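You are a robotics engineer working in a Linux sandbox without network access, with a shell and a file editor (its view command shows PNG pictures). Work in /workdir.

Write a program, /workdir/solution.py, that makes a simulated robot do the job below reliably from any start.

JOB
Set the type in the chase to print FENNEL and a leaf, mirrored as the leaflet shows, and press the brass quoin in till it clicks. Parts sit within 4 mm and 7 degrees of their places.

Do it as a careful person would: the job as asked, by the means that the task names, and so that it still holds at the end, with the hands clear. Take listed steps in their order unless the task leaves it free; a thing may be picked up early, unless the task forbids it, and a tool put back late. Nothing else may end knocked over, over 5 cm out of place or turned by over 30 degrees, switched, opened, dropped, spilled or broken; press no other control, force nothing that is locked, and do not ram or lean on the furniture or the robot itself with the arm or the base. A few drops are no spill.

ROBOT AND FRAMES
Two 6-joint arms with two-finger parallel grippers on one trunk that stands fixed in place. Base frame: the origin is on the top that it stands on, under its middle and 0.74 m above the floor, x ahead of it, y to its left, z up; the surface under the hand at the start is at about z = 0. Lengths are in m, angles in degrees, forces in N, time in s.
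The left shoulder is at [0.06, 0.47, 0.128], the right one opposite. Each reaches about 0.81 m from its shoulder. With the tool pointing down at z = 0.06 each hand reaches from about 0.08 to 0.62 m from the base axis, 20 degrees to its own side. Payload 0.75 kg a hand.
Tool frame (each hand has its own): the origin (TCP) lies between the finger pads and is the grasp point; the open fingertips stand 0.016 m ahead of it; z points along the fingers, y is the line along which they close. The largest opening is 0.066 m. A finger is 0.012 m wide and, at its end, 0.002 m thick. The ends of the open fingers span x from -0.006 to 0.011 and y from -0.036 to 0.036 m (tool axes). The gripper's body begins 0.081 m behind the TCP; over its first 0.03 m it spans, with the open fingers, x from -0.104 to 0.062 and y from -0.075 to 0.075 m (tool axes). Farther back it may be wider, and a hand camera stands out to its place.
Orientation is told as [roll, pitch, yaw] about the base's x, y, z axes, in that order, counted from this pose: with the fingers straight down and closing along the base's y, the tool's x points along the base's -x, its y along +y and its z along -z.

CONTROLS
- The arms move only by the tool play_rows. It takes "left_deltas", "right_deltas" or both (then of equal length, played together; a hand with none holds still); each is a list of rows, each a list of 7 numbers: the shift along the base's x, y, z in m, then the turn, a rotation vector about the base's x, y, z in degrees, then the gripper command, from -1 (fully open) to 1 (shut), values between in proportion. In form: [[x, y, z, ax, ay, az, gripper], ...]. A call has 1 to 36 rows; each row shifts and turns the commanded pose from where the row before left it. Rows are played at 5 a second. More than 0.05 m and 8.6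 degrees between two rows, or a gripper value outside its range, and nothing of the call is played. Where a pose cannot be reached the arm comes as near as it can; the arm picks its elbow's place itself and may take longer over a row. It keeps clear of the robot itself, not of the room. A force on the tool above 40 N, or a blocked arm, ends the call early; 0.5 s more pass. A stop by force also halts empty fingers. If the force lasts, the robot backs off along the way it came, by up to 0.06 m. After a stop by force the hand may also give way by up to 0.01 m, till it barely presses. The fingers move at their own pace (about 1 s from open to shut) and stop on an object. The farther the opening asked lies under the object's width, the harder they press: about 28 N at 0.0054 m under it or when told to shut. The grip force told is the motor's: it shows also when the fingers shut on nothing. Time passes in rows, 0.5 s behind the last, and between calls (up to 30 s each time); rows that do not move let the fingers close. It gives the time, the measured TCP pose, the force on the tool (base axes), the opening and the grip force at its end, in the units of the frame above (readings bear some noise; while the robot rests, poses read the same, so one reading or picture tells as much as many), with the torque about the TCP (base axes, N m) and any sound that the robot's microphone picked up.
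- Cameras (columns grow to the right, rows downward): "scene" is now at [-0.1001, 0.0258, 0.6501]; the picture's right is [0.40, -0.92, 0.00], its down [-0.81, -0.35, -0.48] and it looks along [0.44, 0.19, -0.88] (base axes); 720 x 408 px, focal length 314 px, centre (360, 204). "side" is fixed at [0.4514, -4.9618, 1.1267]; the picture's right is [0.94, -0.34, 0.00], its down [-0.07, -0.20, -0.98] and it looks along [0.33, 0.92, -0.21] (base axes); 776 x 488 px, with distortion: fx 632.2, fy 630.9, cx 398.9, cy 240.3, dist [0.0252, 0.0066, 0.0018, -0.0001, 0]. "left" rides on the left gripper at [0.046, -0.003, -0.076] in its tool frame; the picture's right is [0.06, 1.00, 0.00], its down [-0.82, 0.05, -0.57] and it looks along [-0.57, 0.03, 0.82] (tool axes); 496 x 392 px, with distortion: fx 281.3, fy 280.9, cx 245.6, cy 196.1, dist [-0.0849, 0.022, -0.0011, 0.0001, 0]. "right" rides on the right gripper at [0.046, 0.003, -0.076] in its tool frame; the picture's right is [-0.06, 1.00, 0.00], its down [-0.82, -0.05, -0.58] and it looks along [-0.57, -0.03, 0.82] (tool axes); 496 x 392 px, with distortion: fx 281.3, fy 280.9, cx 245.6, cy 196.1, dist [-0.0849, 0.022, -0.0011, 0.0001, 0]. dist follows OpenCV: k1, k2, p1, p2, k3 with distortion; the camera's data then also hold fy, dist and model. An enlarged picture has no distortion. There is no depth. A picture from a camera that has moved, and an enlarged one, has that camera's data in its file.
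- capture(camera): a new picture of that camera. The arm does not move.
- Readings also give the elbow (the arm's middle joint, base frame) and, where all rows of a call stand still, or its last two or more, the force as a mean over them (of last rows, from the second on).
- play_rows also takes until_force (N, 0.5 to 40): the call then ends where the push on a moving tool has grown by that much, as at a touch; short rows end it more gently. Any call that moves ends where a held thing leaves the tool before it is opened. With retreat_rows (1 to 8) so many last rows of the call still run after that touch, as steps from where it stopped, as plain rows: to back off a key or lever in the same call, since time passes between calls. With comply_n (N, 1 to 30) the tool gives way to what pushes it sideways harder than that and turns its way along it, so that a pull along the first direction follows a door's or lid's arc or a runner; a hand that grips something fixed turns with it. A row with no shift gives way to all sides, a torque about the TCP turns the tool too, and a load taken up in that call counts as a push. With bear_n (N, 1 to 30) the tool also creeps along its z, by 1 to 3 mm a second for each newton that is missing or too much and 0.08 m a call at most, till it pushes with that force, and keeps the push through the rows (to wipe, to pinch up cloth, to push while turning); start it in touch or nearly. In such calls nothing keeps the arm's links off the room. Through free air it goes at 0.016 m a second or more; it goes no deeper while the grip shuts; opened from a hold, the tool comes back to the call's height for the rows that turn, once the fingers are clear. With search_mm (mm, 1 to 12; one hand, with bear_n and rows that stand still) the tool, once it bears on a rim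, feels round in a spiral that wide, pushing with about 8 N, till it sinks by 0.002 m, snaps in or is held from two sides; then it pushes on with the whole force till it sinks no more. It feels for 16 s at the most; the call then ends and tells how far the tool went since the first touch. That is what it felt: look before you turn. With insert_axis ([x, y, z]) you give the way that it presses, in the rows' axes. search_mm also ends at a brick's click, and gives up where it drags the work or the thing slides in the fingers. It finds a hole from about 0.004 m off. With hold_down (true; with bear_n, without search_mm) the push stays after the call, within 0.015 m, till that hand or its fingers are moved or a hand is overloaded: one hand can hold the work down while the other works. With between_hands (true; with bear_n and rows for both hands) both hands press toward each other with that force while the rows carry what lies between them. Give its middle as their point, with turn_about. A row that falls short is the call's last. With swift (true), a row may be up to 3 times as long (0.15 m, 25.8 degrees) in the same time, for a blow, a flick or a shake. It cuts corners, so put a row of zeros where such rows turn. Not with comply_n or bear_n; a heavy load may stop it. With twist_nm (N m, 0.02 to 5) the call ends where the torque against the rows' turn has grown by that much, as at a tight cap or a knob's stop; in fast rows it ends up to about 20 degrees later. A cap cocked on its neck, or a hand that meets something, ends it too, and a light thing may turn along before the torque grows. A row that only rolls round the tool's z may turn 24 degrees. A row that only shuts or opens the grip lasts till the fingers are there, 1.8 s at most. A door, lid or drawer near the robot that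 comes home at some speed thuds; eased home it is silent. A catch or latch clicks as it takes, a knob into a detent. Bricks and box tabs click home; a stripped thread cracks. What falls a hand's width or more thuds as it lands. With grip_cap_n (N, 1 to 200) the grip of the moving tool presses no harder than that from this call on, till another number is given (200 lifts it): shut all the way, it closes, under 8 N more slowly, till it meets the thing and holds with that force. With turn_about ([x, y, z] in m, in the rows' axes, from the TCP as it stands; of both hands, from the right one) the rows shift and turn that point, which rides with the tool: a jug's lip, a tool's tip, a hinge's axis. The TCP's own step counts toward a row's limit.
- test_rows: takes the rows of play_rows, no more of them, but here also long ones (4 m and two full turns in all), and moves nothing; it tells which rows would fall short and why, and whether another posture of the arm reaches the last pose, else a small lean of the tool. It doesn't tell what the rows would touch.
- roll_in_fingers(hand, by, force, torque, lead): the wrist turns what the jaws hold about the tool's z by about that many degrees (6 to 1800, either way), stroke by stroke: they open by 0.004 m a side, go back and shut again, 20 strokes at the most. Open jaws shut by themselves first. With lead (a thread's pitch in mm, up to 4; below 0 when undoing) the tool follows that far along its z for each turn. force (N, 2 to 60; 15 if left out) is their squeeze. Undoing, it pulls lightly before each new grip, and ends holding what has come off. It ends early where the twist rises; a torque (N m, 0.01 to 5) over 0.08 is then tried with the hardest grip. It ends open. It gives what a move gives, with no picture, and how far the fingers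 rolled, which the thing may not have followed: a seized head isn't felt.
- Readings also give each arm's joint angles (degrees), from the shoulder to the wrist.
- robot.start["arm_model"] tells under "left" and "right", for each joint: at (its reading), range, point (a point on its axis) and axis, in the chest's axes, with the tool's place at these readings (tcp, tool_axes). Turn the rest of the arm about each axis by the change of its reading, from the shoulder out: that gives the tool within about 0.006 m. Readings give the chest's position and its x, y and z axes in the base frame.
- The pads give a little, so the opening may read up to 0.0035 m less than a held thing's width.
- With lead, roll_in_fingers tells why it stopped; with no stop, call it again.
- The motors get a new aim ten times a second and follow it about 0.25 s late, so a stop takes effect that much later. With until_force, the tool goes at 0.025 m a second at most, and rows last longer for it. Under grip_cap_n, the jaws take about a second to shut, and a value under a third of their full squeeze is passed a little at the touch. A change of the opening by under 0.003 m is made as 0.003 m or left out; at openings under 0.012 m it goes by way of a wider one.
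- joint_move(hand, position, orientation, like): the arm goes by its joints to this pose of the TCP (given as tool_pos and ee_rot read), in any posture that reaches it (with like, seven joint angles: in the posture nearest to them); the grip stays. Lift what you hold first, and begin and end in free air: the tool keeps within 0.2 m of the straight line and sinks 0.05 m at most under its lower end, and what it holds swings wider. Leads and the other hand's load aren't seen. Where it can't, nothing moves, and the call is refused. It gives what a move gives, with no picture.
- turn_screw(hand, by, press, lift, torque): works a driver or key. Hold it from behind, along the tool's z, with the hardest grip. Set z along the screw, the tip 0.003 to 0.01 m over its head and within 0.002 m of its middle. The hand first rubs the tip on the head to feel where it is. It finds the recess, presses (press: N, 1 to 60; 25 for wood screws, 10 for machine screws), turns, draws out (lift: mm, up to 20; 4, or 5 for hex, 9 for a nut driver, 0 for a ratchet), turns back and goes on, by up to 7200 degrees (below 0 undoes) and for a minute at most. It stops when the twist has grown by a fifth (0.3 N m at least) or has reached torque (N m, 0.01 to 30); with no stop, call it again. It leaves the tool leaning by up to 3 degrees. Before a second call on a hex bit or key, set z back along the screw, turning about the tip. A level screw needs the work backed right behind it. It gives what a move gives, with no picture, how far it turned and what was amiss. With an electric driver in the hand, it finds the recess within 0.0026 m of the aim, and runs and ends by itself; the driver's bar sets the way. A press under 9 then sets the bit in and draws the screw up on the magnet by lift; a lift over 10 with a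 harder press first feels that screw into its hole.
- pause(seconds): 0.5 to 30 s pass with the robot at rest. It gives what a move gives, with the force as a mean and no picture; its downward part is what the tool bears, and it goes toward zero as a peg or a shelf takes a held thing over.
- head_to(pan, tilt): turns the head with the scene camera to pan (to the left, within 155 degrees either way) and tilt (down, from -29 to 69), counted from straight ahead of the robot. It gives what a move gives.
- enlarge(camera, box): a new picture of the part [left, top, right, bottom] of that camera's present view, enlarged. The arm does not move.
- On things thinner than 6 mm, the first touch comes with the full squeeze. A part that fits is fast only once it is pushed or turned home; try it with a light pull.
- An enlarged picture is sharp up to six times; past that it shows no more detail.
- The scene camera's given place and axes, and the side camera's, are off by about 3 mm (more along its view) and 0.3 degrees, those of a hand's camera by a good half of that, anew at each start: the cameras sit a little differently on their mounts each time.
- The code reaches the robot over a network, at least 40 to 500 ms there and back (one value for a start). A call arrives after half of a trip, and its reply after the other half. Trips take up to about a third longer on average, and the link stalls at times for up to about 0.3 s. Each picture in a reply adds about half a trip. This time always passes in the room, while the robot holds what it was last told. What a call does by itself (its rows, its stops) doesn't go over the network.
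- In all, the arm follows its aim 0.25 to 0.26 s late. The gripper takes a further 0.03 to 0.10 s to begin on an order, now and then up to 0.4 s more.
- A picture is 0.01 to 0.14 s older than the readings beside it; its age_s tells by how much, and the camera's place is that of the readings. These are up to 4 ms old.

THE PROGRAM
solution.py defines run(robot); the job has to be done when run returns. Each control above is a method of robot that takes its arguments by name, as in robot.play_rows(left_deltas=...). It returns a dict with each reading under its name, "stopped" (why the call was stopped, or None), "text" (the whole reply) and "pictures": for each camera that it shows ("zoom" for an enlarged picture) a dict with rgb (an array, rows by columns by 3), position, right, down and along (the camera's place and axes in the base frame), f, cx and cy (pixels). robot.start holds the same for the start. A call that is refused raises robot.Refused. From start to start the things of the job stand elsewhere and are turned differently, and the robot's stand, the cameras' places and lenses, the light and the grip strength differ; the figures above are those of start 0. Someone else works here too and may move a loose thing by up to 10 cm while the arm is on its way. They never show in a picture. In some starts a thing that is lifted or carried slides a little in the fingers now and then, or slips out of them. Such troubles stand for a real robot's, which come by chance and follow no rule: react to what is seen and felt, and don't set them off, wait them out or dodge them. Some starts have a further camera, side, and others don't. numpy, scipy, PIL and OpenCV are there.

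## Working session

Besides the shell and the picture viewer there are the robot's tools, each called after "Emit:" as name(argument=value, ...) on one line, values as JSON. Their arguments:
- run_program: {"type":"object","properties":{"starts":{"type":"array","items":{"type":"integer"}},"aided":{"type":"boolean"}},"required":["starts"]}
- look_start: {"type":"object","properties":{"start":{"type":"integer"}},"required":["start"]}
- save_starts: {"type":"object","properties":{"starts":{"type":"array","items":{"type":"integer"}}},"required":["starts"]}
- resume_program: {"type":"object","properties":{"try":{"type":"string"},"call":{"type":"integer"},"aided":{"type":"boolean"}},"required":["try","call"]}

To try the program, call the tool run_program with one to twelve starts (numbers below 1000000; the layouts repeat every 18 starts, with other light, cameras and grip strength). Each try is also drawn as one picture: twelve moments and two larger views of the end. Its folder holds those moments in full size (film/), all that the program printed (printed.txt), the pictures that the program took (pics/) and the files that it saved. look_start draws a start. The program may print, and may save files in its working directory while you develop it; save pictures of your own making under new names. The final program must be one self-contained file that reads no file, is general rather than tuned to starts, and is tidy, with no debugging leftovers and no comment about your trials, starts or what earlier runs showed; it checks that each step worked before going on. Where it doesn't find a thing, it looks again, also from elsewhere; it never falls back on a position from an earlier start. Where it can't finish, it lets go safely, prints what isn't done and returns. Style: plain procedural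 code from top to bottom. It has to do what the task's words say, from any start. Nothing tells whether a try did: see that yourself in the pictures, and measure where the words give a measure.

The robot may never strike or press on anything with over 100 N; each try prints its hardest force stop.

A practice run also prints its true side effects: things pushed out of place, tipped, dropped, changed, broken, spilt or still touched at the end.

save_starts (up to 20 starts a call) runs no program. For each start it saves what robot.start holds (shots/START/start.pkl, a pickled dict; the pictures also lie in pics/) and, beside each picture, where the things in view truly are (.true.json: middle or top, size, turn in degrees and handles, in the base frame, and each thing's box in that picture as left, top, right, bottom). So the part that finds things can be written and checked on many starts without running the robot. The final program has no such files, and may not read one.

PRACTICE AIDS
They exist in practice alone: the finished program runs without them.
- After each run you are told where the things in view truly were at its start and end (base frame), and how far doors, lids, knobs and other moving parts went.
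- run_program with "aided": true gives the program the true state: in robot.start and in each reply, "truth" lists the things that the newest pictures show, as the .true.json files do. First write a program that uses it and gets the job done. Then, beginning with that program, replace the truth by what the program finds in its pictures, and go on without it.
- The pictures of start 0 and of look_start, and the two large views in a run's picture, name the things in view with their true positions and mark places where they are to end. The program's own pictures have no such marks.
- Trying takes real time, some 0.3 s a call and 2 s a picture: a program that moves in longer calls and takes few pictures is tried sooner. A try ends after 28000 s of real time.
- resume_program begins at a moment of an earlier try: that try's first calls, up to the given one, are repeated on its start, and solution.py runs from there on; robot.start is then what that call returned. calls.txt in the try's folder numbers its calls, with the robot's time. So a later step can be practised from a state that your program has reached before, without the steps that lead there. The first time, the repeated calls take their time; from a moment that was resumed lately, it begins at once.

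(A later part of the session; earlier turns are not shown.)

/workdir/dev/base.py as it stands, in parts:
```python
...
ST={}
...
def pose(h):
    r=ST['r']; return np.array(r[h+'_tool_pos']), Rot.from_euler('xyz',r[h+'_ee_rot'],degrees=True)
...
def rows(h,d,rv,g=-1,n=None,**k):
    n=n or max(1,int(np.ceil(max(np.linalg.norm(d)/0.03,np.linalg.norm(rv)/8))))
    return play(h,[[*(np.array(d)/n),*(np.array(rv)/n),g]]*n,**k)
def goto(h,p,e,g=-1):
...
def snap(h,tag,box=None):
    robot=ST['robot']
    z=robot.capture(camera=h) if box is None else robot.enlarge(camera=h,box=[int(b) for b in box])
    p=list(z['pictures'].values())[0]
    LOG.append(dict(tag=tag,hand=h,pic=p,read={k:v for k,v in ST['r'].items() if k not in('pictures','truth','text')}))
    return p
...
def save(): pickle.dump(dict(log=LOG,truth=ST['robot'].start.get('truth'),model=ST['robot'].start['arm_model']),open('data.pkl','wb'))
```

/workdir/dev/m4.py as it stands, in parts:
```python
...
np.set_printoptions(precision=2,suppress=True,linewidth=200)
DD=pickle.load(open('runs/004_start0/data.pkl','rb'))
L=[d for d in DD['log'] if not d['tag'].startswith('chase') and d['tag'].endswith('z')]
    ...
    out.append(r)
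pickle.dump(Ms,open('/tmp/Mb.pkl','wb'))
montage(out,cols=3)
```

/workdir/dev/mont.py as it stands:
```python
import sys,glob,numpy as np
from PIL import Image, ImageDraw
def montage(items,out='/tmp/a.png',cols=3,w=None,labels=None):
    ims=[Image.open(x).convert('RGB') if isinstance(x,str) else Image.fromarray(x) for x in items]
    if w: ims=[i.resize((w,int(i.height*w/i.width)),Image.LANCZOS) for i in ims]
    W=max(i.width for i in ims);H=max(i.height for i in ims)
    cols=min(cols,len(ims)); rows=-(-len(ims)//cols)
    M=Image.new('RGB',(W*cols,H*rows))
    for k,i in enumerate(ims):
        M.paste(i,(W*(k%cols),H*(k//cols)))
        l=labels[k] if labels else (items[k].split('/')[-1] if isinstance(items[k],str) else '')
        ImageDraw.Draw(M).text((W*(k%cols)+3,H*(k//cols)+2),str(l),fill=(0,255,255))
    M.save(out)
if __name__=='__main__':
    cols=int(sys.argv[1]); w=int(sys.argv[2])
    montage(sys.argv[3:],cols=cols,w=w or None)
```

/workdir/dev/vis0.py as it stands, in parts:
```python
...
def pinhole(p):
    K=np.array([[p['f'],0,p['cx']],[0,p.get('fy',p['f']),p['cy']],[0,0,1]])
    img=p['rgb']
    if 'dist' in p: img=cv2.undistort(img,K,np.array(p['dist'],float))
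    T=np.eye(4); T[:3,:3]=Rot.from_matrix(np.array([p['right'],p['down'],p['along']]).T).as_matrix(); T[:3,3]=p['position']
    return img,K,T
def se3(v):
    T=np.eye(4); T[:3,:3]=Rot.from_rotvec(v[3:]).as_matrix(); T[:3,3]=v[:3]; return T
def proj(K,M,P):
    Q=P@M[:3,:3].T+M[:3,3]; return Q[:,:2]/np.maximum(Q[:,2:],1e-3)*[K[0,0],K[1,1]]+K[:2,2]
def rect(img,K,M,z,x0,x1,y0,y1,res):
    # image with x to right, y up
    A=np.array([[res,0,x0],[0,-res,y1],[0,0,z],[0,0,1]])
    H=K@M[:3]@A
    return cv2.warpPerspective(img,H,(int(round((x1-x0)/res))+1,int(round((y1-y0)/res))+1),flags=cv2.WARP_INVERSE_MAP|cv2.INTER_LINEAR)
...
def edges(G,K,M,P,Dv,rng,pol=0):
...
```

```bash
cd /workdir; python3 -c "
import pickle,sys,numpy as np; sys.path.insert(0,'dev')
from mont import montage
from scipy.ndimage import gaussian_filter
out=[];lab=[]
for s,ks in ((3,(2,4,9)),(8,(1,4,9)),(10,(2,4,8)),(13,(2,4,9))):
  D=pickle.load(open(f'runs/008_start{s}/data.pkl','rb'))['log']
  for k in ks:
    d=D[k]; out.append(d['pic']['rgb']); lab.append(f'{s}/{k}')
    f=gaussian_filter(d['pic']['rgb'].astype(float),(.6,.6,0))+6
    c=np.log(f[...,0]/f[...,2]); out.append(np.dstack([np.clip((c-np.median(c[:130]))*150+110,0,255).astype(np.uint8)]*3)); lab.append('')
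montage(out,cols=6,w=320,labels=lab)
"
```

```text
(no output)
```

View /tmp/a.png

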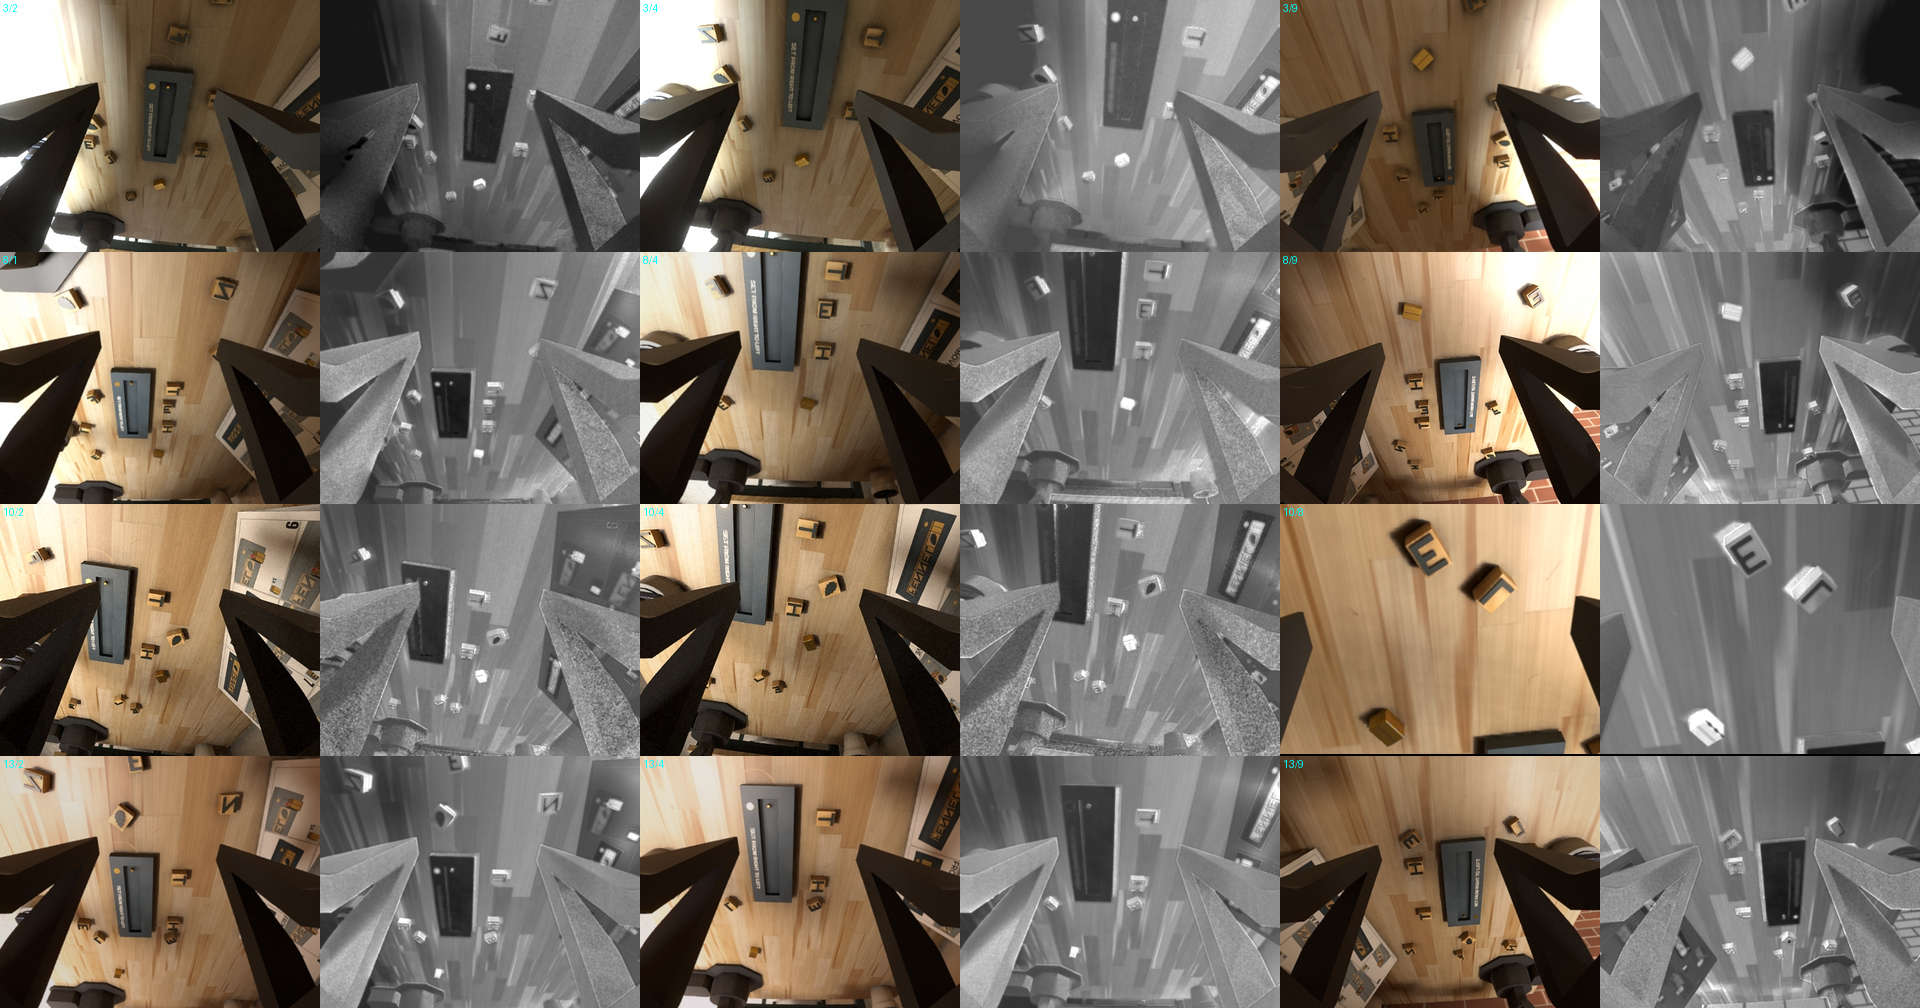

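```bash
cd /workdir; python3 -c "
import pickle,sys,numpy as np; sys.path.insert(0,'dev')
from vis0 import *
for s in (2,3,4,8,10,13,14,15):
  D=pickle.load(open(f'runs/008_start{s}/data.pkl','rb'))['log']
  o=[]
  for a,b in ((2,3),(7,8)):
    A,KA,_=pinhole(D[a]['pic']);B,KB,_=pinhole(D[b]['pic'])
    W=cv2.warpPerspective(A,KB@np.linalg.inv(KA),B.shape[1::-1])
    o.append((np.median(W,(0,1)),np.median(B,(0,1))))
  print(s,o[0],o[1],D[0]['pic']['f'],D[0]['pic']['dist'],D[0]['pic']['rgb'].shape,D[0]['pic']['cx'],D[0]['pic']['cy'])
for s in range(18):
  d=pickle.load(open(f'shots/{s}/start.pkl','rb'))
  for h in ('left',):
    p=d['pictures'][h]; R=Rot.from_euler('xyz',d[h+'_ee_rot'],degrees=True).as_matrix()@np.diag([-1,1,-1.])
    print(s,p['f'],p['rgb'].shape,np.round(R.T@(p['position']-d[h+'_tool_pos']),4),np.round(R.T@p['along'],3),np.round(R.T@p['right'],3))
"
```

```text
2 (array([159., 130.,  99.]), array([145., 116.,  87.])) (array([144., 126.,  98.]), array([142., 124.,  96.])) 281.3 [-0.0849  0.022  -0.0011  0.0001  0.    ] (392, 496, 3) 245.6 196.1
3 (array([82., 65., 44.]), array([104.,  83.,  57.])) (array([113.,  86.,  56.]), array([119.,  90.,  59.])) 281.3 [-0.0849  0.022  -0.0011  0.0001  0.    ] (392, 496, 3) 245.6 196.1
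4 (array([194., 148., 109.]), array([168., 126.,  93.])) (array([161., 124.,  88.]), array([147., 112.,  79.])) 281.3 [-0.0849  0.022  -0.0011  0.0001  0.    ] (392, 496, 3) 245.6 196.1
8 (array([139., 113.,  90.]), array([139., 113.,  91.])) (array([179., 144., 109.]), array([155., 124.,  93.])) 281.3 [-0.0849  0.022  -0.0011  0.0001  0.    ] (392, 496, 3) 245.6 196.1
10 (array([177., 139., 101.]), array([160., 124.,  90.])) (array([184., 150., 110.]), array([182., 147., 108.])) 281.3 [-0.0849  0.022  -0.0011  0.0001  0.    ] (392, 496, 3) 245.6 196.1
13 (array([155., 116.,  85.]), array([132.,  96.,  71.])) (array([162., 125.,  88.]), array([159., 123.,  86.])) 281.3 [-0.0849  0.022  -0.0011  0.0001  0.    ] (392, 496, 3) 245.6 196.1
14 (array([192., 160., 121.]), array([157., 130.,  97.])) (array([201., 168., 128.]), array([181., 151., 114.])) 281.3 [-0.0849  0.022  -0.0011  0.0001  0.    ] (392, 496, 3) 245.6 196.1
15 (array([208., 159., 109.]), array([194., 149., 102.])) (array([194., 159., 111.]), array([182., 148., 102.])) 281.3 [-0.0849  0.022  -0.0011  0.0001  0.    ] (392, 496, 3) 245.6 196.1
0 281.3 (392, 496, 3) [ 0.0465 -0.0034 -0.0756] [-0.573  0.033  0.819] [0.059 0.998 0.001]
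1 281.3 (392, 496, 3) [ 0.0459 -0.0031 -0.0757] [-0.574  0.032  0.818] [0.059 0.998 0.002]
2 281.3 (392, 496, 3) [ 0.0462 -0.0021 -0.0752] [-0.574  0.033  0.818] [0.059 0.998 0.001]
3 281.3 (392, 496, 3) [ 0.0459 -0.0028 -0.0757] [-0.573  0.034  0.819] [ 0.06   0.998 -0.   ]
4 281.3 (392, 496, 3) [ 0.0466 -0.0022 -0.0755] [-0.575  0.035  0.817] [0.061 0.998 0.   ]
5 281.3 (392, 496, 3) [ 0.0461 -0.0025 -0.0757] [-0.573  0.036  0.819] [ 0.06   0.998 -0.001]
6 281.3 (392, 496, 3) [ 0.0462 -0.0031 -0.0755] [-0.574  0.034  0.819] [0.059 0.998 0.   ]
7 281.3 (392, 496, 3) [ 0.0457 -0.0031 -0.0753] [-0.574  0.033  0.819] [0.059 0.998 0.001]
8 281.3 (392, 496, 3) [ 0.0466 -0.0027 -0.0751] [-0.573  0.034  0.819] [0.06  0.998 0.   ]
9 281.3 (392, 496, 3) [ 0.0462 -0.0024 -0.0755] [-0.573  0.033  0.819] [0.06  0.998 0.001]
10 281.3 (392, 496, 3) [ 0.047  -0.003  -0.0753] [-0.574  0.034  0.818] [0.06  0.998 0.001]
11 281.3 (392, 496, 3) [ 0.0467 -0.0024 -0.0757] [-0.575  0.034  0.818] [ 0.058  0.998 -0.   ]
12 281.3 (392, 496, 3) [ 0.0461 -0.0031 -0.0759] [-0.573  0.033  0.819] [0.06  0.998 0.002]
13 281.3 (392, 496, 3) [ 0.0468 -0.0031 -0.0755] [-0.573  0.034  0.819] [0.06  0.998 0.001]
14 281.3 (392, 496, 3) [ 0.0474 -0.0027 -0.075 ] [-0.574  0.034  0.818] [0.062 0.998 0.002]
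15 281.3 (392, 496, 3) [ 0.0471 -0.0031 -0.0753] [-0.575  0.033  0.818] [0.06  0.998 0.002]
16 281.3 (392, 496, 3) [ 0.047  -0.0024 -0.0752] [-0.574  0.034  0.818] [ 0.059  0.998 -0.   ]
17 281.3 (392, 496, 3) [ 0.0469 -0.0033 -0.0757] [-0.575  0.035  0.817] [ 0.059  0.998 -0.001]
```

```bash
cd /workdir; cat > dev/m5.py <<'EOF'
import pickle,sys; sys.path.insert(0,'dev')
from vis0 import *; from mont import montage
from scipy.optimize import least_squares
np.set_printoptions(precision=2,suppress=True,linewidth=200)
DD=pickle.load(open('runs/005_start0/data.pkl','rb')); T0=DD['truth']
def feat(img):
    f=gaussian_filter(img.astype(float),(.8,.8,0))+8; r=np.log(f[...,0]); c=r-np.log(f[...,2]); return r+2*c,c
def glyph(k,p):
    a,b,s,m,mx,my,x0=p[:7]   # half width, half height, stroke, ...
    if k=='l': V=[(-a,-b),(a,-b),(a,b),(a-s,b),(a-s,-b+s),(-a,-b+s)]
    if k=='e': V=[(-a,-b),(a,-b),(a,b),(-a,b),(-a,b-s),(a-s,b-s),(a-s,my+s/2),(mx,my+s/2),(mx,my-s/2),(a-s,my-s/2),(a-s,-b+s),(-a,-b+s)]
    if k=='f': V=[(a-s,-b),(a,-b),(a,b),(-a,b),(-a,b-s),(a-s,b-s),(a-s,my+s/2),(mx,my+s/2),(mx,my-s/2),(a-s,my-s/2)]
    if k=='t': V=[(-s/2,-b),(s/2,-b),(s/2,b-s),(a,b-s),(a,b),(-a,b),(-a,b-s),(-s/2,b-s)]
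    if k=='h': V=[(-a,-b),(-a+s,-b),(-a+s,my-s/2),(a-s,my-s/2),(a-s,-b),(a,-b),(a,b),(a-s,b),(a-s,my+s/2),(-a+s,my+s/2),(-a+s,b),(-a,b)]
    if k=='n': V=[(-a,-b),(-a+s,-b),(-a+s,-my),(a-s,mx),(a-s,-b),(a,-b),(a,b),(a-s,b),(a-s,my),(-a+s,-mx),(-a+s,b),(-a,b)]
    return np.array(V)+[x0,0]
def polypts(V,z,n=8):
    P=[];D=[];t=(np.arange(n)+1.5)/(n+2)
    for a,b in zip(V,np.roll(V,-1,0)):
        P.append(np.c_[a+t[:,None]*(b-a),np.full(n,z)]); D.append(np.tile(np.r_[(b-a)/np.linalg.norm(b-a),0],(n,1)))
    return np.vstack(P)/1000,np.vstack(D)
def boxpts(w,h,cam,n=12,bev=0.5):
    hs=np.array([w/2,15,h/2]);c=np.array([0,0,h/2]);P=[];D=[];t=np.linspace(-.85,.85,n)
    for ax in range(3):
        i,j=(ax+1)%3,(ax+2)%3
        for si in(-1,1):
            for sj in(-1,1):
                fi=si*(cam[i]-c[i])>hs[i]; fj=sj*(cam[j]-c[j])>hs[j]
                if fi==fj: continue
                p=np.zeros((n,3));p[:,ax]=t*hs[ax];p[:,i]=si*(hs[i]-bev*.25);p[:,j]=sj*(hs[j]-bev*.25)
                d=np.zeros((n,3));d[:,ax]=si*sj*(1 if fj else -1);P.append(p+c);D.append(d)
    return np.vstack(P)/1000,np.vstack(D)
INIT={'l':(18,[7.2,12.8,4.3,0,0,0,0]),'e':(22,[9.2,12.8,4.3,0,-4.8,0,0]),'f':(20,[8.1,12.8,4.3,0,-4.6,.5,0]),'t':(25,[10.4,12.8,4.3,0,0,0,0]),'h':(30,[13,12.8,4.3,0,0,1,0]),'n':(28,[12.1,12.8,4.3,0,4.7,11.3,0]),'q':(22,None),'leaf':(33,None)}
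def initial(img,K,T,t,k):
    F,c=feat(img); W=se3(np.r_[t['centre'][:2],0,0,0,np.radians(t['yaw'])]); M=np.linalg.inv(T)@W
    R=rect(c.astype(np.float32),K,M,0.022,-.04,.04,-.04,.04,.0004); best=(-9,)
    w,p=INIT[k]
    for a in range(-9,10):
        tm=np.zeros((121,121),np.float32); ro=Rot.from_euler('z',a,degrees=True).as_matrix()[:2,:2]
        px=lambda V:np.round(((np.array(V)@ro.T)*[1,-1]/.4+60)*16).astype(np.int32)
        cv2.fillPoly(tm,[px([(-w/2,-15),(w/2,-15),(w/2,15),(-w/2,15)])],1,shift=4)
        if p: cv2.fillPoly(tm,[px(glyph(k,p))],-1.5,shift=4)
        if k=='q': cv2.fillPoly(tm,[px([(-.6,-14),(.6,-14),(.6,14),(-.6,14)])],-3,shift=4)
        S=cv2.matchTemplate(np.where(R==0,np.median(R[R!=0]),R).astype(np.float32),tm,cv2.TM_CCOEFF_NORMED); _,v,_,l=cv2.minMaxLoc(S)
        if v>best[0]: best=(v,a,l)
    v,a,l=best
    return M@se3(np.array([(l[0]-40)*.0004,-(l[1]-40)*.0004,0,0,0,np.radians(a)]))
out=[]
for k,name in (('l','letter l'),('e','letter e'),('f','letter f'),('n','letter n'),('t','letter t'),('h','letter h'),('q','brass')):
    L=[d for d in DD['log'] if d['tag'].startswith(name) and d['tag'].endswith('z')]
    Vs=[pinhole(d['pic']) for d in L]
    t=min((t for t in T0 if t['name'].startswith(name)),key=lambda t:np.linalg.norm(t['centre']-Vs[0][2][:3,3]))
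    Ms=[initial(*v,t,k) for v in Vs]; Fs=[feat(v[0]) for v in Vs]
    w,p=INIT[k]; g=np.array([w,20,23]+(p or [.45,14.3,0,0,0,0,0]),float); g0=g.copy()
    def model(g,cam):
        V=glyph(k,g[3:]) if p else np.array([(-g[3],-g[4]),(g[3],-g[4]),(g[3],g[4]),(-g[3],g[4])])
        return polypts(V,g[2] if p else g[1]),boxpts(g[0],g[1],cam)
    for rng in (12,8,5,4,3):
        obs=[]
        for (img,K,T),M,(F,c) in zip(Vs,Ms,Fs):
            cam=np.linalg.inv(M)[:3,3]*1000
            A,B=model(g,cam); qa,na,sa=edges(c,K,M,*A,rng,1); qb,nb,sb=edges(c,K,M,*B,rng,0)
            obs.append((K,M,cam,np.vstack([qa,qb]),np.vstack([na,nb]),np.r_[sa>.02,sb>.02]))
        def res(x):
            r=[]
            for i,(K,M,cam,q,n,ok) in enumerate(obs):
                A,B=model(x[:10],cam); r.append(((proj(K,M@se3(x[10+6*i:16+6*i]/1000),np.vstack([A[0],B[0]]))-q)*n).sum(1)[ok])
            return np.r_[np.concatenate(r),(x[:10]-g0)*.3]
        r=least_squares(res,np.r_[g,np.zeros(24)],loss='cauchy',f_scale=rng/6); g=r.x[:10]
        Ms=[M@se3(r.x[10+6*i:16+6*i]/1000) for i,M in enumerate(Ms)]
    print(k,'w,hb,hg',g[:3],'a,b,s',g[3:6],'mx,my,x0',g[7:],'med',np.median(np.abs(r.fun)).round(2))
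    for (img,K,T),M in list(zip(Vs,Ms))[:2]:
        im=img.copy()
        for P,_ in model(g,np.linalg.inv(M)[:3,3]*1000):
            for u in proj(K,M,P): cv2.circle(im,tuple(np.round(u).astype(int)),1,(0,255,0),-1)
        u=proj(K,M,np.array([[0,0,.012]]))[0]; out.append(cv2.getRectSubPix(im,(260,260),tuple(map(float,u))))
montage(out,cols=7)
EOF
python3 dev/m5.py
```

```text
l w,hb,hg [17.66 19.92 22.99] a,b,s [ 6.73 12.43  4.03] mx,my,x0 [-0.    0.    0.61] med 0.33
e w,hb,hg [22.59 19.88 22.95] a,b,s [ 9.03 12.47  4.04] mx,my,x0 [-4.81  0.45  0.01] med 0.21
f w,hb,hg [20.22 18.42 22.24] a,b,s [ 7.86 12.55  4.09] mx,my,x0 [-4.34  0.4  -0.03] med 0.26
n w,hb,hg [26.35 20.59 23.75] a,b,s [11.43 12.32  3.98] mx,my,x0 [ 5.08 11.08 -0.18] med 0.32
t w,hb,hg [24.91 21.3  23.67] a,b,s [10.32 12.56  4.06] mx,my,x0 [-0.   -0.   -0.05] med 0.23
h w,hb,hg [28.85 21.34 24.38] a,b,s [12.78 12.36  4.02] mx,my,x0 [0.   0.48 0.14] med 0.28
q w,hb,hg [21.59 21.25 23.  ] a,b,s [ 0.36 14.05 -0.  ] mx,my,x0 [0. 0. 0.] med 0.18
```

View /tmp/a.png

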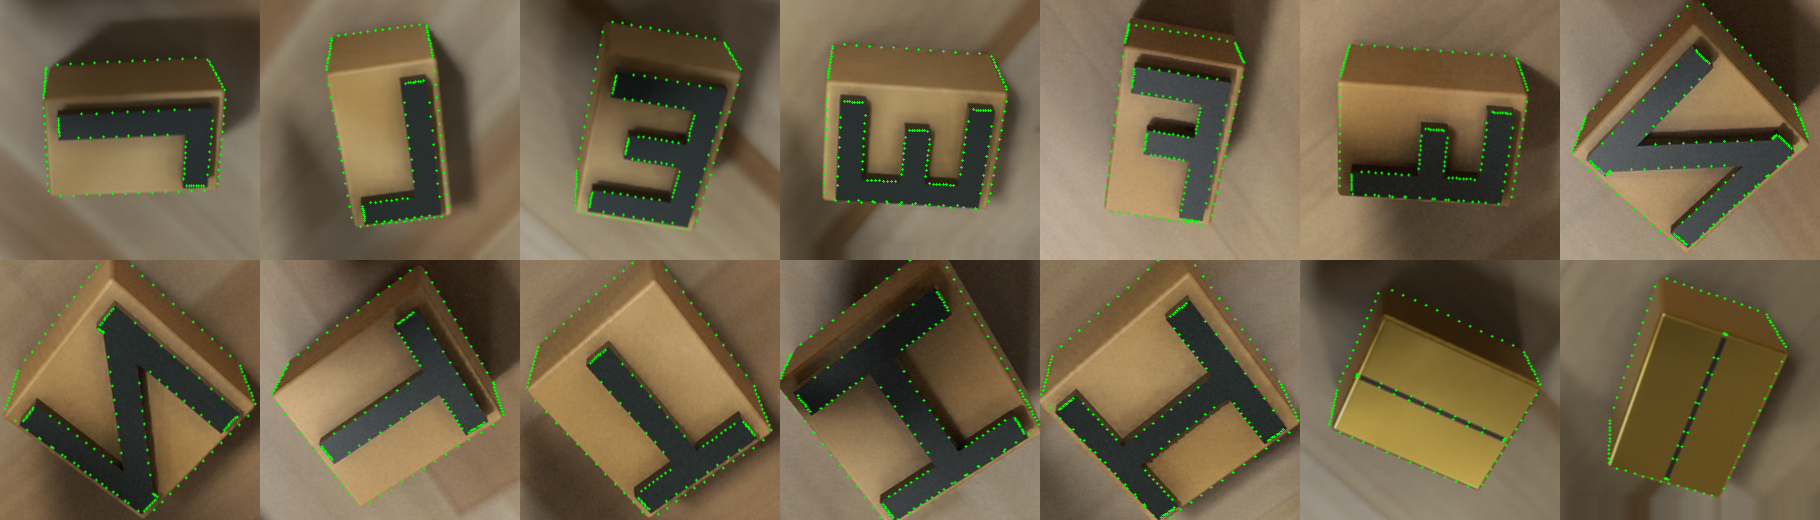

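```bash
cd /workdir; cat dev/base.py > solution.py; cat >> solution.py <<'EOF'
def run(robot):
    ST['robot']=robot; ST['r']=robot.start
    T=robot.start['truth']
    goto('right',[0.33,-0.4,0.2],[0,0,0])
    def lookat(h,tag,c,yaw,dist,half=70):
        goto(h,np.array(c)+[0,0,dist],[0,0,yaw])
        pc=snap(h,tag); u,v=proj(pc,c); v=max(v,half*.8+1)
        snap(h,tag+'z',[u-half,v-half*.8,u+half,v+half*.8])
    for name,c in (('leaf',[0.323,0.136,0.012]),('letter n',[0.349,0.374,0.012]),('brass',[0.273,-0.088,0.01])):
        h='left' if c[1]>0 else 'right'
        if h=='right': goto('left',[0.3,0.4,0.2],[0,0,0])
        p0,_=pose(h); goto(h,[c[0],c[1],0.12],[0,0,0])
        for k,yaw in enumerate((-175,-130,-85,-40,5,50,95) if h=='left' else (-85,-30,30,90,150)):
            lookat(h,name+str(k),c,yaw,0.05,90)
    goto('right',[0.33,-0.4,0.2],[0,0,0])
    for k,y in enumerate((0.24,0.19,0.14,0.09,0.05)):
        goto('left',[0.21,y,0.08],[0,0,-90]); snap('left',f'chase{k}'); snap('left',f'chase{k}z',[100,0,390,230])
    for h in ('left','right'):
      for g in (-1,-0.4,0.2,0.7):
        goto(h,[0.3,0.45 if h=='left' else -0.45,0.15],[0,0,-90 if h=='left' else 90],g); rows(h,[0,0,0],[0,0,0],g,n=5); snap(h,f'fing{g}z',[130,60,360,240])
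    save()
EOF
```

```text
(no output)
```

Emit:
run_program(starts=[1], aided=true)

```text
start 1: the program ran to its end; ended at 138 s after 147 calls; force stops 0; side effects: none; picture: runs/009_start1/film.png
truly, at the start (base frame, m): leaf ornament block middle [0.323, 0.136, 0.012], turned -175.0 degrees; letter l block middle [0.2, -0.151, 0.012], turned -68.0 degrees; letter e block middle [0.389, 0.042, 0.012], turned -9.0 degrees; letter n block middle [0.352, 0.476, 0.012], turned -135.0 degrees; letter n block middle [0.349, 0.374, 0.012], turned -97.0 degrees; letter e block middle [0.133, -0.008, 0.012], turned -11.0 degrees; letter f block middle [0.205, 0.356, 0.012], turned 74.0 degrees; brass quoin middle [0.273, -0.088, 0.01], turned 142.0 degrees; letter h block middle [0.32, 0.08, 0.012], turned -90.0 degrees; type chase middle [0.225, 0.15, 0.011], turned -90.0 degrees; letter t block middle [0.32, 0.22, 0.012], turned -90.0 degrees; leaflet middle [0.618, 0.136, 0.133], turned -89.0 degrees
truly, at the end (base frame, m): leaf ornament block middle [0.323, 0.136, 0.012], turned -175.0 degrees; letter l block middle [0.2, -0.151, 0.012], turned -68.0 degrees; letter e block middle [0.389, 0.042, 0.012], turned -9.0 degrees; letter n block middle [0.352, 0.476, 0.012], turned -135.0 degrees; letter n block middle [0.349, 0.374, 0.012], turned -97.0 degrees; letter e block middle [0.133, -0.008, 0.012], turned -11.0 degrees; letter f block middle [0.205, 0.356, 0.012], turned 74.0 degrees; brass quoin middle [0.295, -0.185, 0.01], turned 156.0 degrees; letter t block middle [0.32, 0.22, 0.012], turned -90.0 degrees; type chase middle [0.225, 0.15, 0.011], turned -90.0 degrees; yard calathea middle [0.623, -0.455, 0.095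], turned -111.0 degrees; letter h block middle [0.32, 0.08, 0.012], turned -90.0 degrees; leaflet middle [0.618, 0.136, 0.133], turned -89.0 degrees
```

```bash
cd /workdir; cat > dev/m6.py <<'EOF'
import pickle,sys; sys.path.insert(0,'dev')
from vis0 import *; from mont import montage
np.set_printoptions(precision=2,suppress=True,linewidth=200)
D=[d for d in pickle.load(open('runs/009_start1/data.pkl','rb'))['log'] if d['tag'].startswith('fing')]
out=[]
for d in D:
    h=d['hand'];img,K,T=pinhole(d['pic']); r=d['read']
    E=np.eye(4);E[:3,:3]=Rot.from_euler('xyz',r[h+'_ee_rot'],degrees=True).as_matrix()@np.diag([-1,1,-1.]);E[:3,3]=r[h+'_tool_pos']
    M=np.linalg.inv(T)@E; o=r[h+'_opening']/2; im=img.copy()
    for sx in(-1,1):
        for sy in(-1,1):
            u=proj(K,M,np.array([[sx*.006,sy*o,.016]]))[0]; cv2.circle(im,tuple(np.round(u).astype(int)),2,(0,255,0),-1)
    out.append(im[60:300])
montage(out,cols=4,w=450)
EOF
python3 dev/m6.py
```

```text
(no output)
```

View /tmp/a.png

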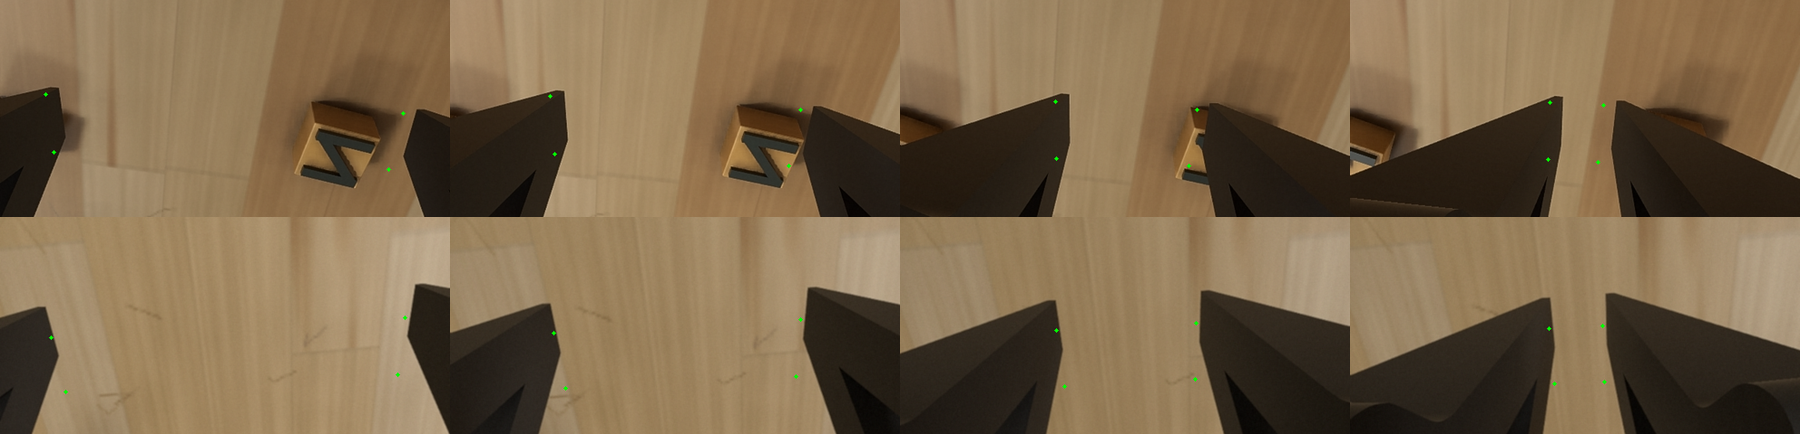

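```bash
cd /workdir; cat > dev/m7.py <<'EOF'
import pickle,sys; sys.path.insert(0,'dev')
from vis0 import *; from mont import montage
from scipy.optimize import least_squares
np.set_printoptions(precision=2,suppress=True,linewidth=200)
V=[]
def add(pic,r,h,grp):
    img,K,T=pinhole(pic)
    E=np.eye(4);E[:3,:3]=Rot.from_euler('xyz',r[h+'_ee_rot'],degrees=True).as_matrix()@np.diag([-1,1,-1.]);E[:3,3]=r[h+'_tool_pos']
    G=np.log(gaussian_filter(img[...,0].astype(float),.8)+25)
    V.append(dict(img=img,K=K,M=np.linalg.inv(T)@E,o=r[h+'_opening']*500,grp=grp,G=G))
for run in ('009_start1','005_start0'):
  for d in pickle.load(open(f'runs/{run}/data.pkl','rb'))['log']:
    if d['tag'].startswith('fing') and d['tag'].endswith('z') and d['read'][d['hand']+'_opening']>.005: add(d['pic'],d['read'],d['hand'],(int(run[-1]),d['hand']))
nz=len(V)
for s in range(18):
    d=pickle.load(open(f'shots/{s}/start.pkl','rb'))
    for h in('left','right'): add(d['pictures'][h],d,h,(s,h))
G=sorted({v['grp'] for v in V})
# points: A (near tip corner), B (far tip corner), C outer start, C2, B2 
g=np.array([8,0,16, -3,0,16, 8,2,16, 10,9,0, -6,0,0.])
def model(g,o):
    A,B,C,C2,B2=g.reshape(5,3); P=[];D=[]
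    for sy in(1,-1):
        for a,b in((A,B),(C2,C),(B,B2)):
            t=np.linspace(.1,.9,12)[:,None]; P.append((a+t*(b-a)+[0,o,0])*[1,sy,1]); D.append(np.tile((b-a)/np.linalg.norm(b-a)*[1,sy,1]*sy,(12,1)))
    return np.vstack(P)/1000,np.vstack(D)
tr={k:np.zeros(3) for k in G}
# coarse
for k in G:
    v=[v for v in V if v['grp']==k][0]; P,D=model(g,v['o']); best=(-9,)
    gy,gx=np.gradient(gaussian_filter(v['G'],v['K'][0,0]/250))
    u=proj(v['K'],v['M'],P); t=proj(v['K'],v['M'],P+D*1e-4)-u; t/=np.linalg.norm(t,axis=1)[:,None]
    for dx in np.arange(-8,8.1,.5):
      for dy in np.arange(-6,6.1,.5):
        for dz in(-3,0,3):
            w=v['M'][:3,:3].T@np.array([dy,dx,dz]); u=np.clip(np.round(proj(v['K'],v['M'],P+w/1000)).astype(int),0,[495,380])
            s=np.tanh(10*(gx[u[:,1],u[:,0]]*-t[:,1]+gy[u[:,1],u[:,0]]*t[:,0])).mean()
            if abs(s)>best[0]: best=(abs(s),w,np.sign(s))
    tr[k]=best[1]; pol=best[2]
print(pol)
for rng in(4,3,2,1.5,1.5):
    obs=[]
    for v in V:
        P,D=model(g,v['o']); q,n,s=edges(v['G'],v['K'],v['M'],P+tr[v['grp']]/1000,D,rng*v['K'][0,0]/281,pol); obs.append((q,n,s>.03))
    g0=g.copy()
    def res(x):
        r=[]
        for v,(q,n,ok) in zip(V,obs):
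            i=G.index(v['grp']); r.append(((proj(v['K'],v['M'],model(x[:15],v['o'])[0]+x[15+3*i:18+3*i]/1000)-q)*n).sum(1)[ok])
        return np.r_[np.concatenate(r),(x[:15]-g0)*.3,x[15:]*.2,x[15:].reshape(-1,3).mean(0)*100]
    r=least_squares(res,np.r_[g,np.concatenate([tr[k] for k in G])],loss='soft_l1',f_scale=.4,max_nfev=15); g=r.x[:15]; tr={k:r.x[15+3*i:18+3*i] for i,k in enumerate(G)}
    print(g,np.median(np.abs(r.fun)))
T=np.array([tr[k] for k in G]); print(T.std(0),np.abs(T).max(0)); print([(k,tr[k]) for k in G[:4]])
out=[]
for v in V[:nz:3]:
    im=v['img'].copy()
    for u in proj(v['K'],v['M'],model(g,v['o'])[0]+tr[v['grp']]/1000): cv2.circle(im,tuple(np.round(u).astype(int)),1,(0,255,0),-1)
    out.append(im[100:360])
montage(out,cols=4)
EOF
time python3 dev/m7.py
```

```text
1.0
[ 8.04 -0.01 16.51 -1.21 -0.07 16.37  8.33  2.29 16.35 11.31  9.64  0.68 -6.68  1.28  0.02] 0.17763267512876293
[ 8.06 -0.   16.56 -1.23 -0.08 16.43  8.13  2.79 16.55 11.26  9.8   0.77 -7.21  1.59  0.23] 0.1638390019402044
[ 8.34 -0.   16.58 -1.23 -0.08 16.47  8.16  2.71 16.64 11.18  9.8   1.04 -7.2   1.59  0.35] 0.16224101714543898
[ 8.48 -0.   16.59 -1.23 -0.08 16.49  8.15  2.65 16.76 11.15  9.7   1.24 -7.21  1.6   0.35] 0.1700505700474676
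[ 8.56 -0.   16.6  -1.23 -0.08 16.5   8.12  2.64 16.86 11.13  9.65  1.36 -7.21  1.6   0.36] 0.16934779982304538
[1.72 1.23 2.01] [4.04 2.35 4.84]
[((0, 'left'), array([ 1.85, -1.23, -1.24])), ((0, 'right'), array([ 1.22,  1.71, -1.89])), ((1, 'left'), array([-1.68,  2.35,  0.08])), ((1, 'right'), array([ 3.66,  0.69, -1.37]))]
real	0m42.247s
user	0m47.104s
sys	0m0.337s
```

View /tmp/a.png

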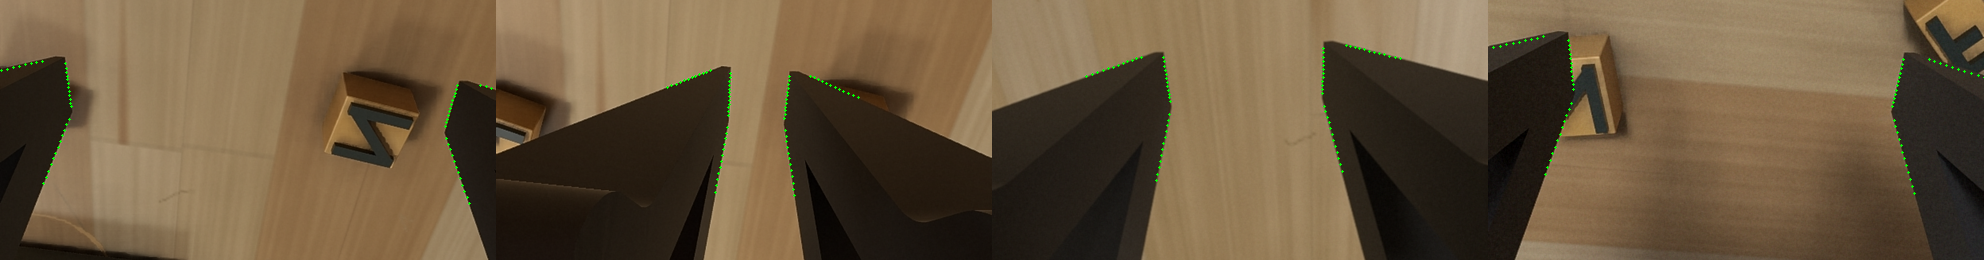

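```bash
cd /workdir; cat > dev/m8.py <<'EOF'
import pickle,sys; sys.path.insert(0,'dev')
src=open('dev/m5.py').read().split('out=[]\nfor k,name')[0]; exec(src)
from scipy.interpolate import splprep,splev
# leaf outline from the first rectified view
D4=[d for d in pickle.load(open('runs/004_start0/data.pkl','rb'))['log'] if d['tag']=='leaf ornament blockz'][0]
img,K,T=pinhole(D4['pic']); M=pickle.load(open('/tmp/Mb.pkl','rb'))[0]
R=rect(feat(img)[1].astype(np.float32),K,M,.023,-.014,.014,-.014,.014,.00005); R=gaussian_filter(R,3)
m=(R<(R.min()+np.percentile(R,90))/2).astype(np.uint8); c=max(cv2.findContours(m,cv2.RETR_EXTERNAL,cv2.CHAIN_APPROX_NONE)[0],key=len)[:,0]
V=np.c_[c[:,0]*.05-14,14-c[:,1]*.05]
if cv2.contourArea(V.astype(np.float32),True)<0: V=V[::-1]
LEAF=V[np.linspace(0,len(V),90,endpoint=False).astype(int)]
g_old=glyph
def glyph(k,p): return LEAF if k=='leaf' else g_old(k,p)
INIT['leaf']=(33,[1])
INIT.update({'l':(18,[6.8,12.5,4.05,0,0,0,0]),'e':(22,[9.05,12.5,4.05,0,-4.8,0.4,0]),'f':(20,[7.85,12.5,4.05,0,-4.3,.4,0]),'t':(25,[10.3,12.5,4.05,0,0,0,0]),'h':(30,[12.9,12.5,4.05,0,0,.5,0]),'n':(28,[11.7,12.5,4.05,0,5.1,11.2,0])})
out=[]
for k,name,run in (('leaf','leaf','009_start1'),('n','letter n','009_start1'),('n','letter n','005_start0'),('l','letter l','005_start0'),('e','letter e','005_start0'),('f','letter f','005_start0'),('t','letter t','005_start0'),('h','letter h','005_start0')):
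    DD=pickle.load(open(f'runs/{run}/data.pkl','rb'))
    Vs=[pinhole(d['pic']) for d in DD['log'] if d['tag'].startswith(name) and d['tag'].endswith('z')]
    cen=np.mean([v[2][:3,3] for v in Vs],0)
    t=min((t for t in DD['truth'] if t['name'].startswith(name)),key=lambda t:np.linalg.norm(t['centre']-cen))
    Ms=[initial(*v,t,k) for v in Vs]; Fs=[feat(v[0]) for v in Vs]
    w,p=INIT[k]
    if k=='leaf':
        tn=np.roll(LEAF,-1,0)-np.roll(LEAF,1,0); tn/=np.linalg.norm(tn,axis=1)[:,None]; nn=np.c_[tn[:,1],-tn[:,0]]
        g=np.zeros(90); model=lambda g:(np.c_[LEAF+g[:,None]*nn,np.full(90,23)]/1000,np.c_[tn,np.zeros(90)]); wg=np.full(90,.1)
    else:
        g=np.array(p,float); model=lambda g:polypts(glyph(k,g),23,14); wg=np.array([.1,100,.1,1,.1,.1,100])
    g0=g.copy(); N=len(g)
    for rng in (12,8,5,4,3,3):
        obs=[(K,M,*edges(c,K,M,*model(g),rng,1)) for (img,K,T),M,(F,c) in zip(Vs,Ms,Fs)]
        def res(x):
            P=model(x[:N])[0]
            return np.r_[np.concatenate([((proj(K,M@se3(x[N+6*i:N+6+6*i]/1000),P)-q)*n).sum(1)[s>.03] for i,(K,M,q,n,s) in enumerate(obs)]),(x[:N]-g0)*wg,x[N:]*.003]
        r=least_squares(res,np.r_[g,np.zeros(6*len(Vs))],loss='cauchy',f_scale=rng/6,max_nfev=12); g=r.x[:N]
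        Ms=[M@se3(r.x[N+6*i:N+6+6*i]/1000) for i,M in enumerate(Ms)]
    print(k,g if N<10 else '',np.median(np.abs(r.fun)).round(2),'z',[round((v[2]@M)[2,3]*1000,1) for v,M in zip(Vs,Ms)])
    if k=='leaf': pickle.dump(model(g)[0][:,:2]*1000,open('/tmp/leaf.pkl','wb'))
    res=.0001
    A=np.mean([rect(v[0].astype(np.float32),v[1],M,.0198,-.019,.019,-.018,.018,res) for v,M in zip(Vs,Ms)],0)
    Ls=[rect(np.log(v[0][...,0].astype(np.float32)+8),v[1],M,.0198,-.019,.019,-.018,.018,res) for v,M in zip(Vs,Ms)]
    gx=np.median([np.abs(np.gradient(gaussian_filter(l[60:300].mean(0),1))) for l in Ls],0); gy=np.median([np.abs(np.gradient(gaussian_filter(l[:,120:260].mean(1),1))) for l in Ls],0)
    im=np.clip(A*1.3,0,255).astype(np.uint8)
    for x in(-w/2,w/2):
        for y in range(20,340,20): cv2.circle(im,(int(round((x+19)*10)),y),1,(0,255,0),-1)
    for y in(-15,15):
        for x in range(20,360,20): cv2.circle(im,(x,int(round((18-y)*10))),1,(0,255,0),-1)
    out.append(im)
montage(out,cols=4)
EOF
time python3 dev/m8.py
```

```text
leaf  0.08 z [np.float64(-2.6), np.float64(-2.2), np.float64(-3.9), np.float64(-5.0), np.float64(-4.1), np.float64(-3.0), np.float64(-4.6)]
n [11.53 12.5   4.02  0.    5.03 11.28  0.  ] 0.15 z [np.float64(0.1), np.float64(-0.1), np.float64(-1.3), np.float64(-0.6), np.float64(-1.0), np.float64(-0.7), np.float64(-1.4)]
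n [11.58 12.5   4.01  0.    5.13 11.22 -0.  ] 0.17 z [np.float64(1.2), np.float64(1.0), np.float64(0.5), np.float64(0.3)]
l [ 6.85 12.5   4.04 -0.    0.    0.    0.  ] 0.09 z [np.float64(1.1), np.float64(-0.4), np.float64(0.0), np.float64(-1.6)]
e [ 9.05 12.5   4.06  0.   -4.82  0.45  0.  ] 0.14 z [np.float64(0.1), np.float64(-0.0), np.float64(0.4), np.float64(-0.2)]
f [ 7.82 12.5   4.11  0.   -4.36  0.43  0.  ] 0.15 z [np.float64(2.4), np.float64(1.6), np.float64(0.3), np.float64(0.1)]
t [10.3  12.5   4.06  0.   -0.   -0.   -0.  ] 0.13 z [np.float64(2.3), np.float64(0.8), np.float64(0.6), np.float64(0.3)]
h [12.87 12.5   4.05 -0.   -0.    0.48 -0.  ] 0.22 z [np.float64(1.0), np.float64(0.8), np.float64(0.8), np.float64(0.1)]
real	0m10.101s
user	0m17.329s
sys	0m0.235s
```

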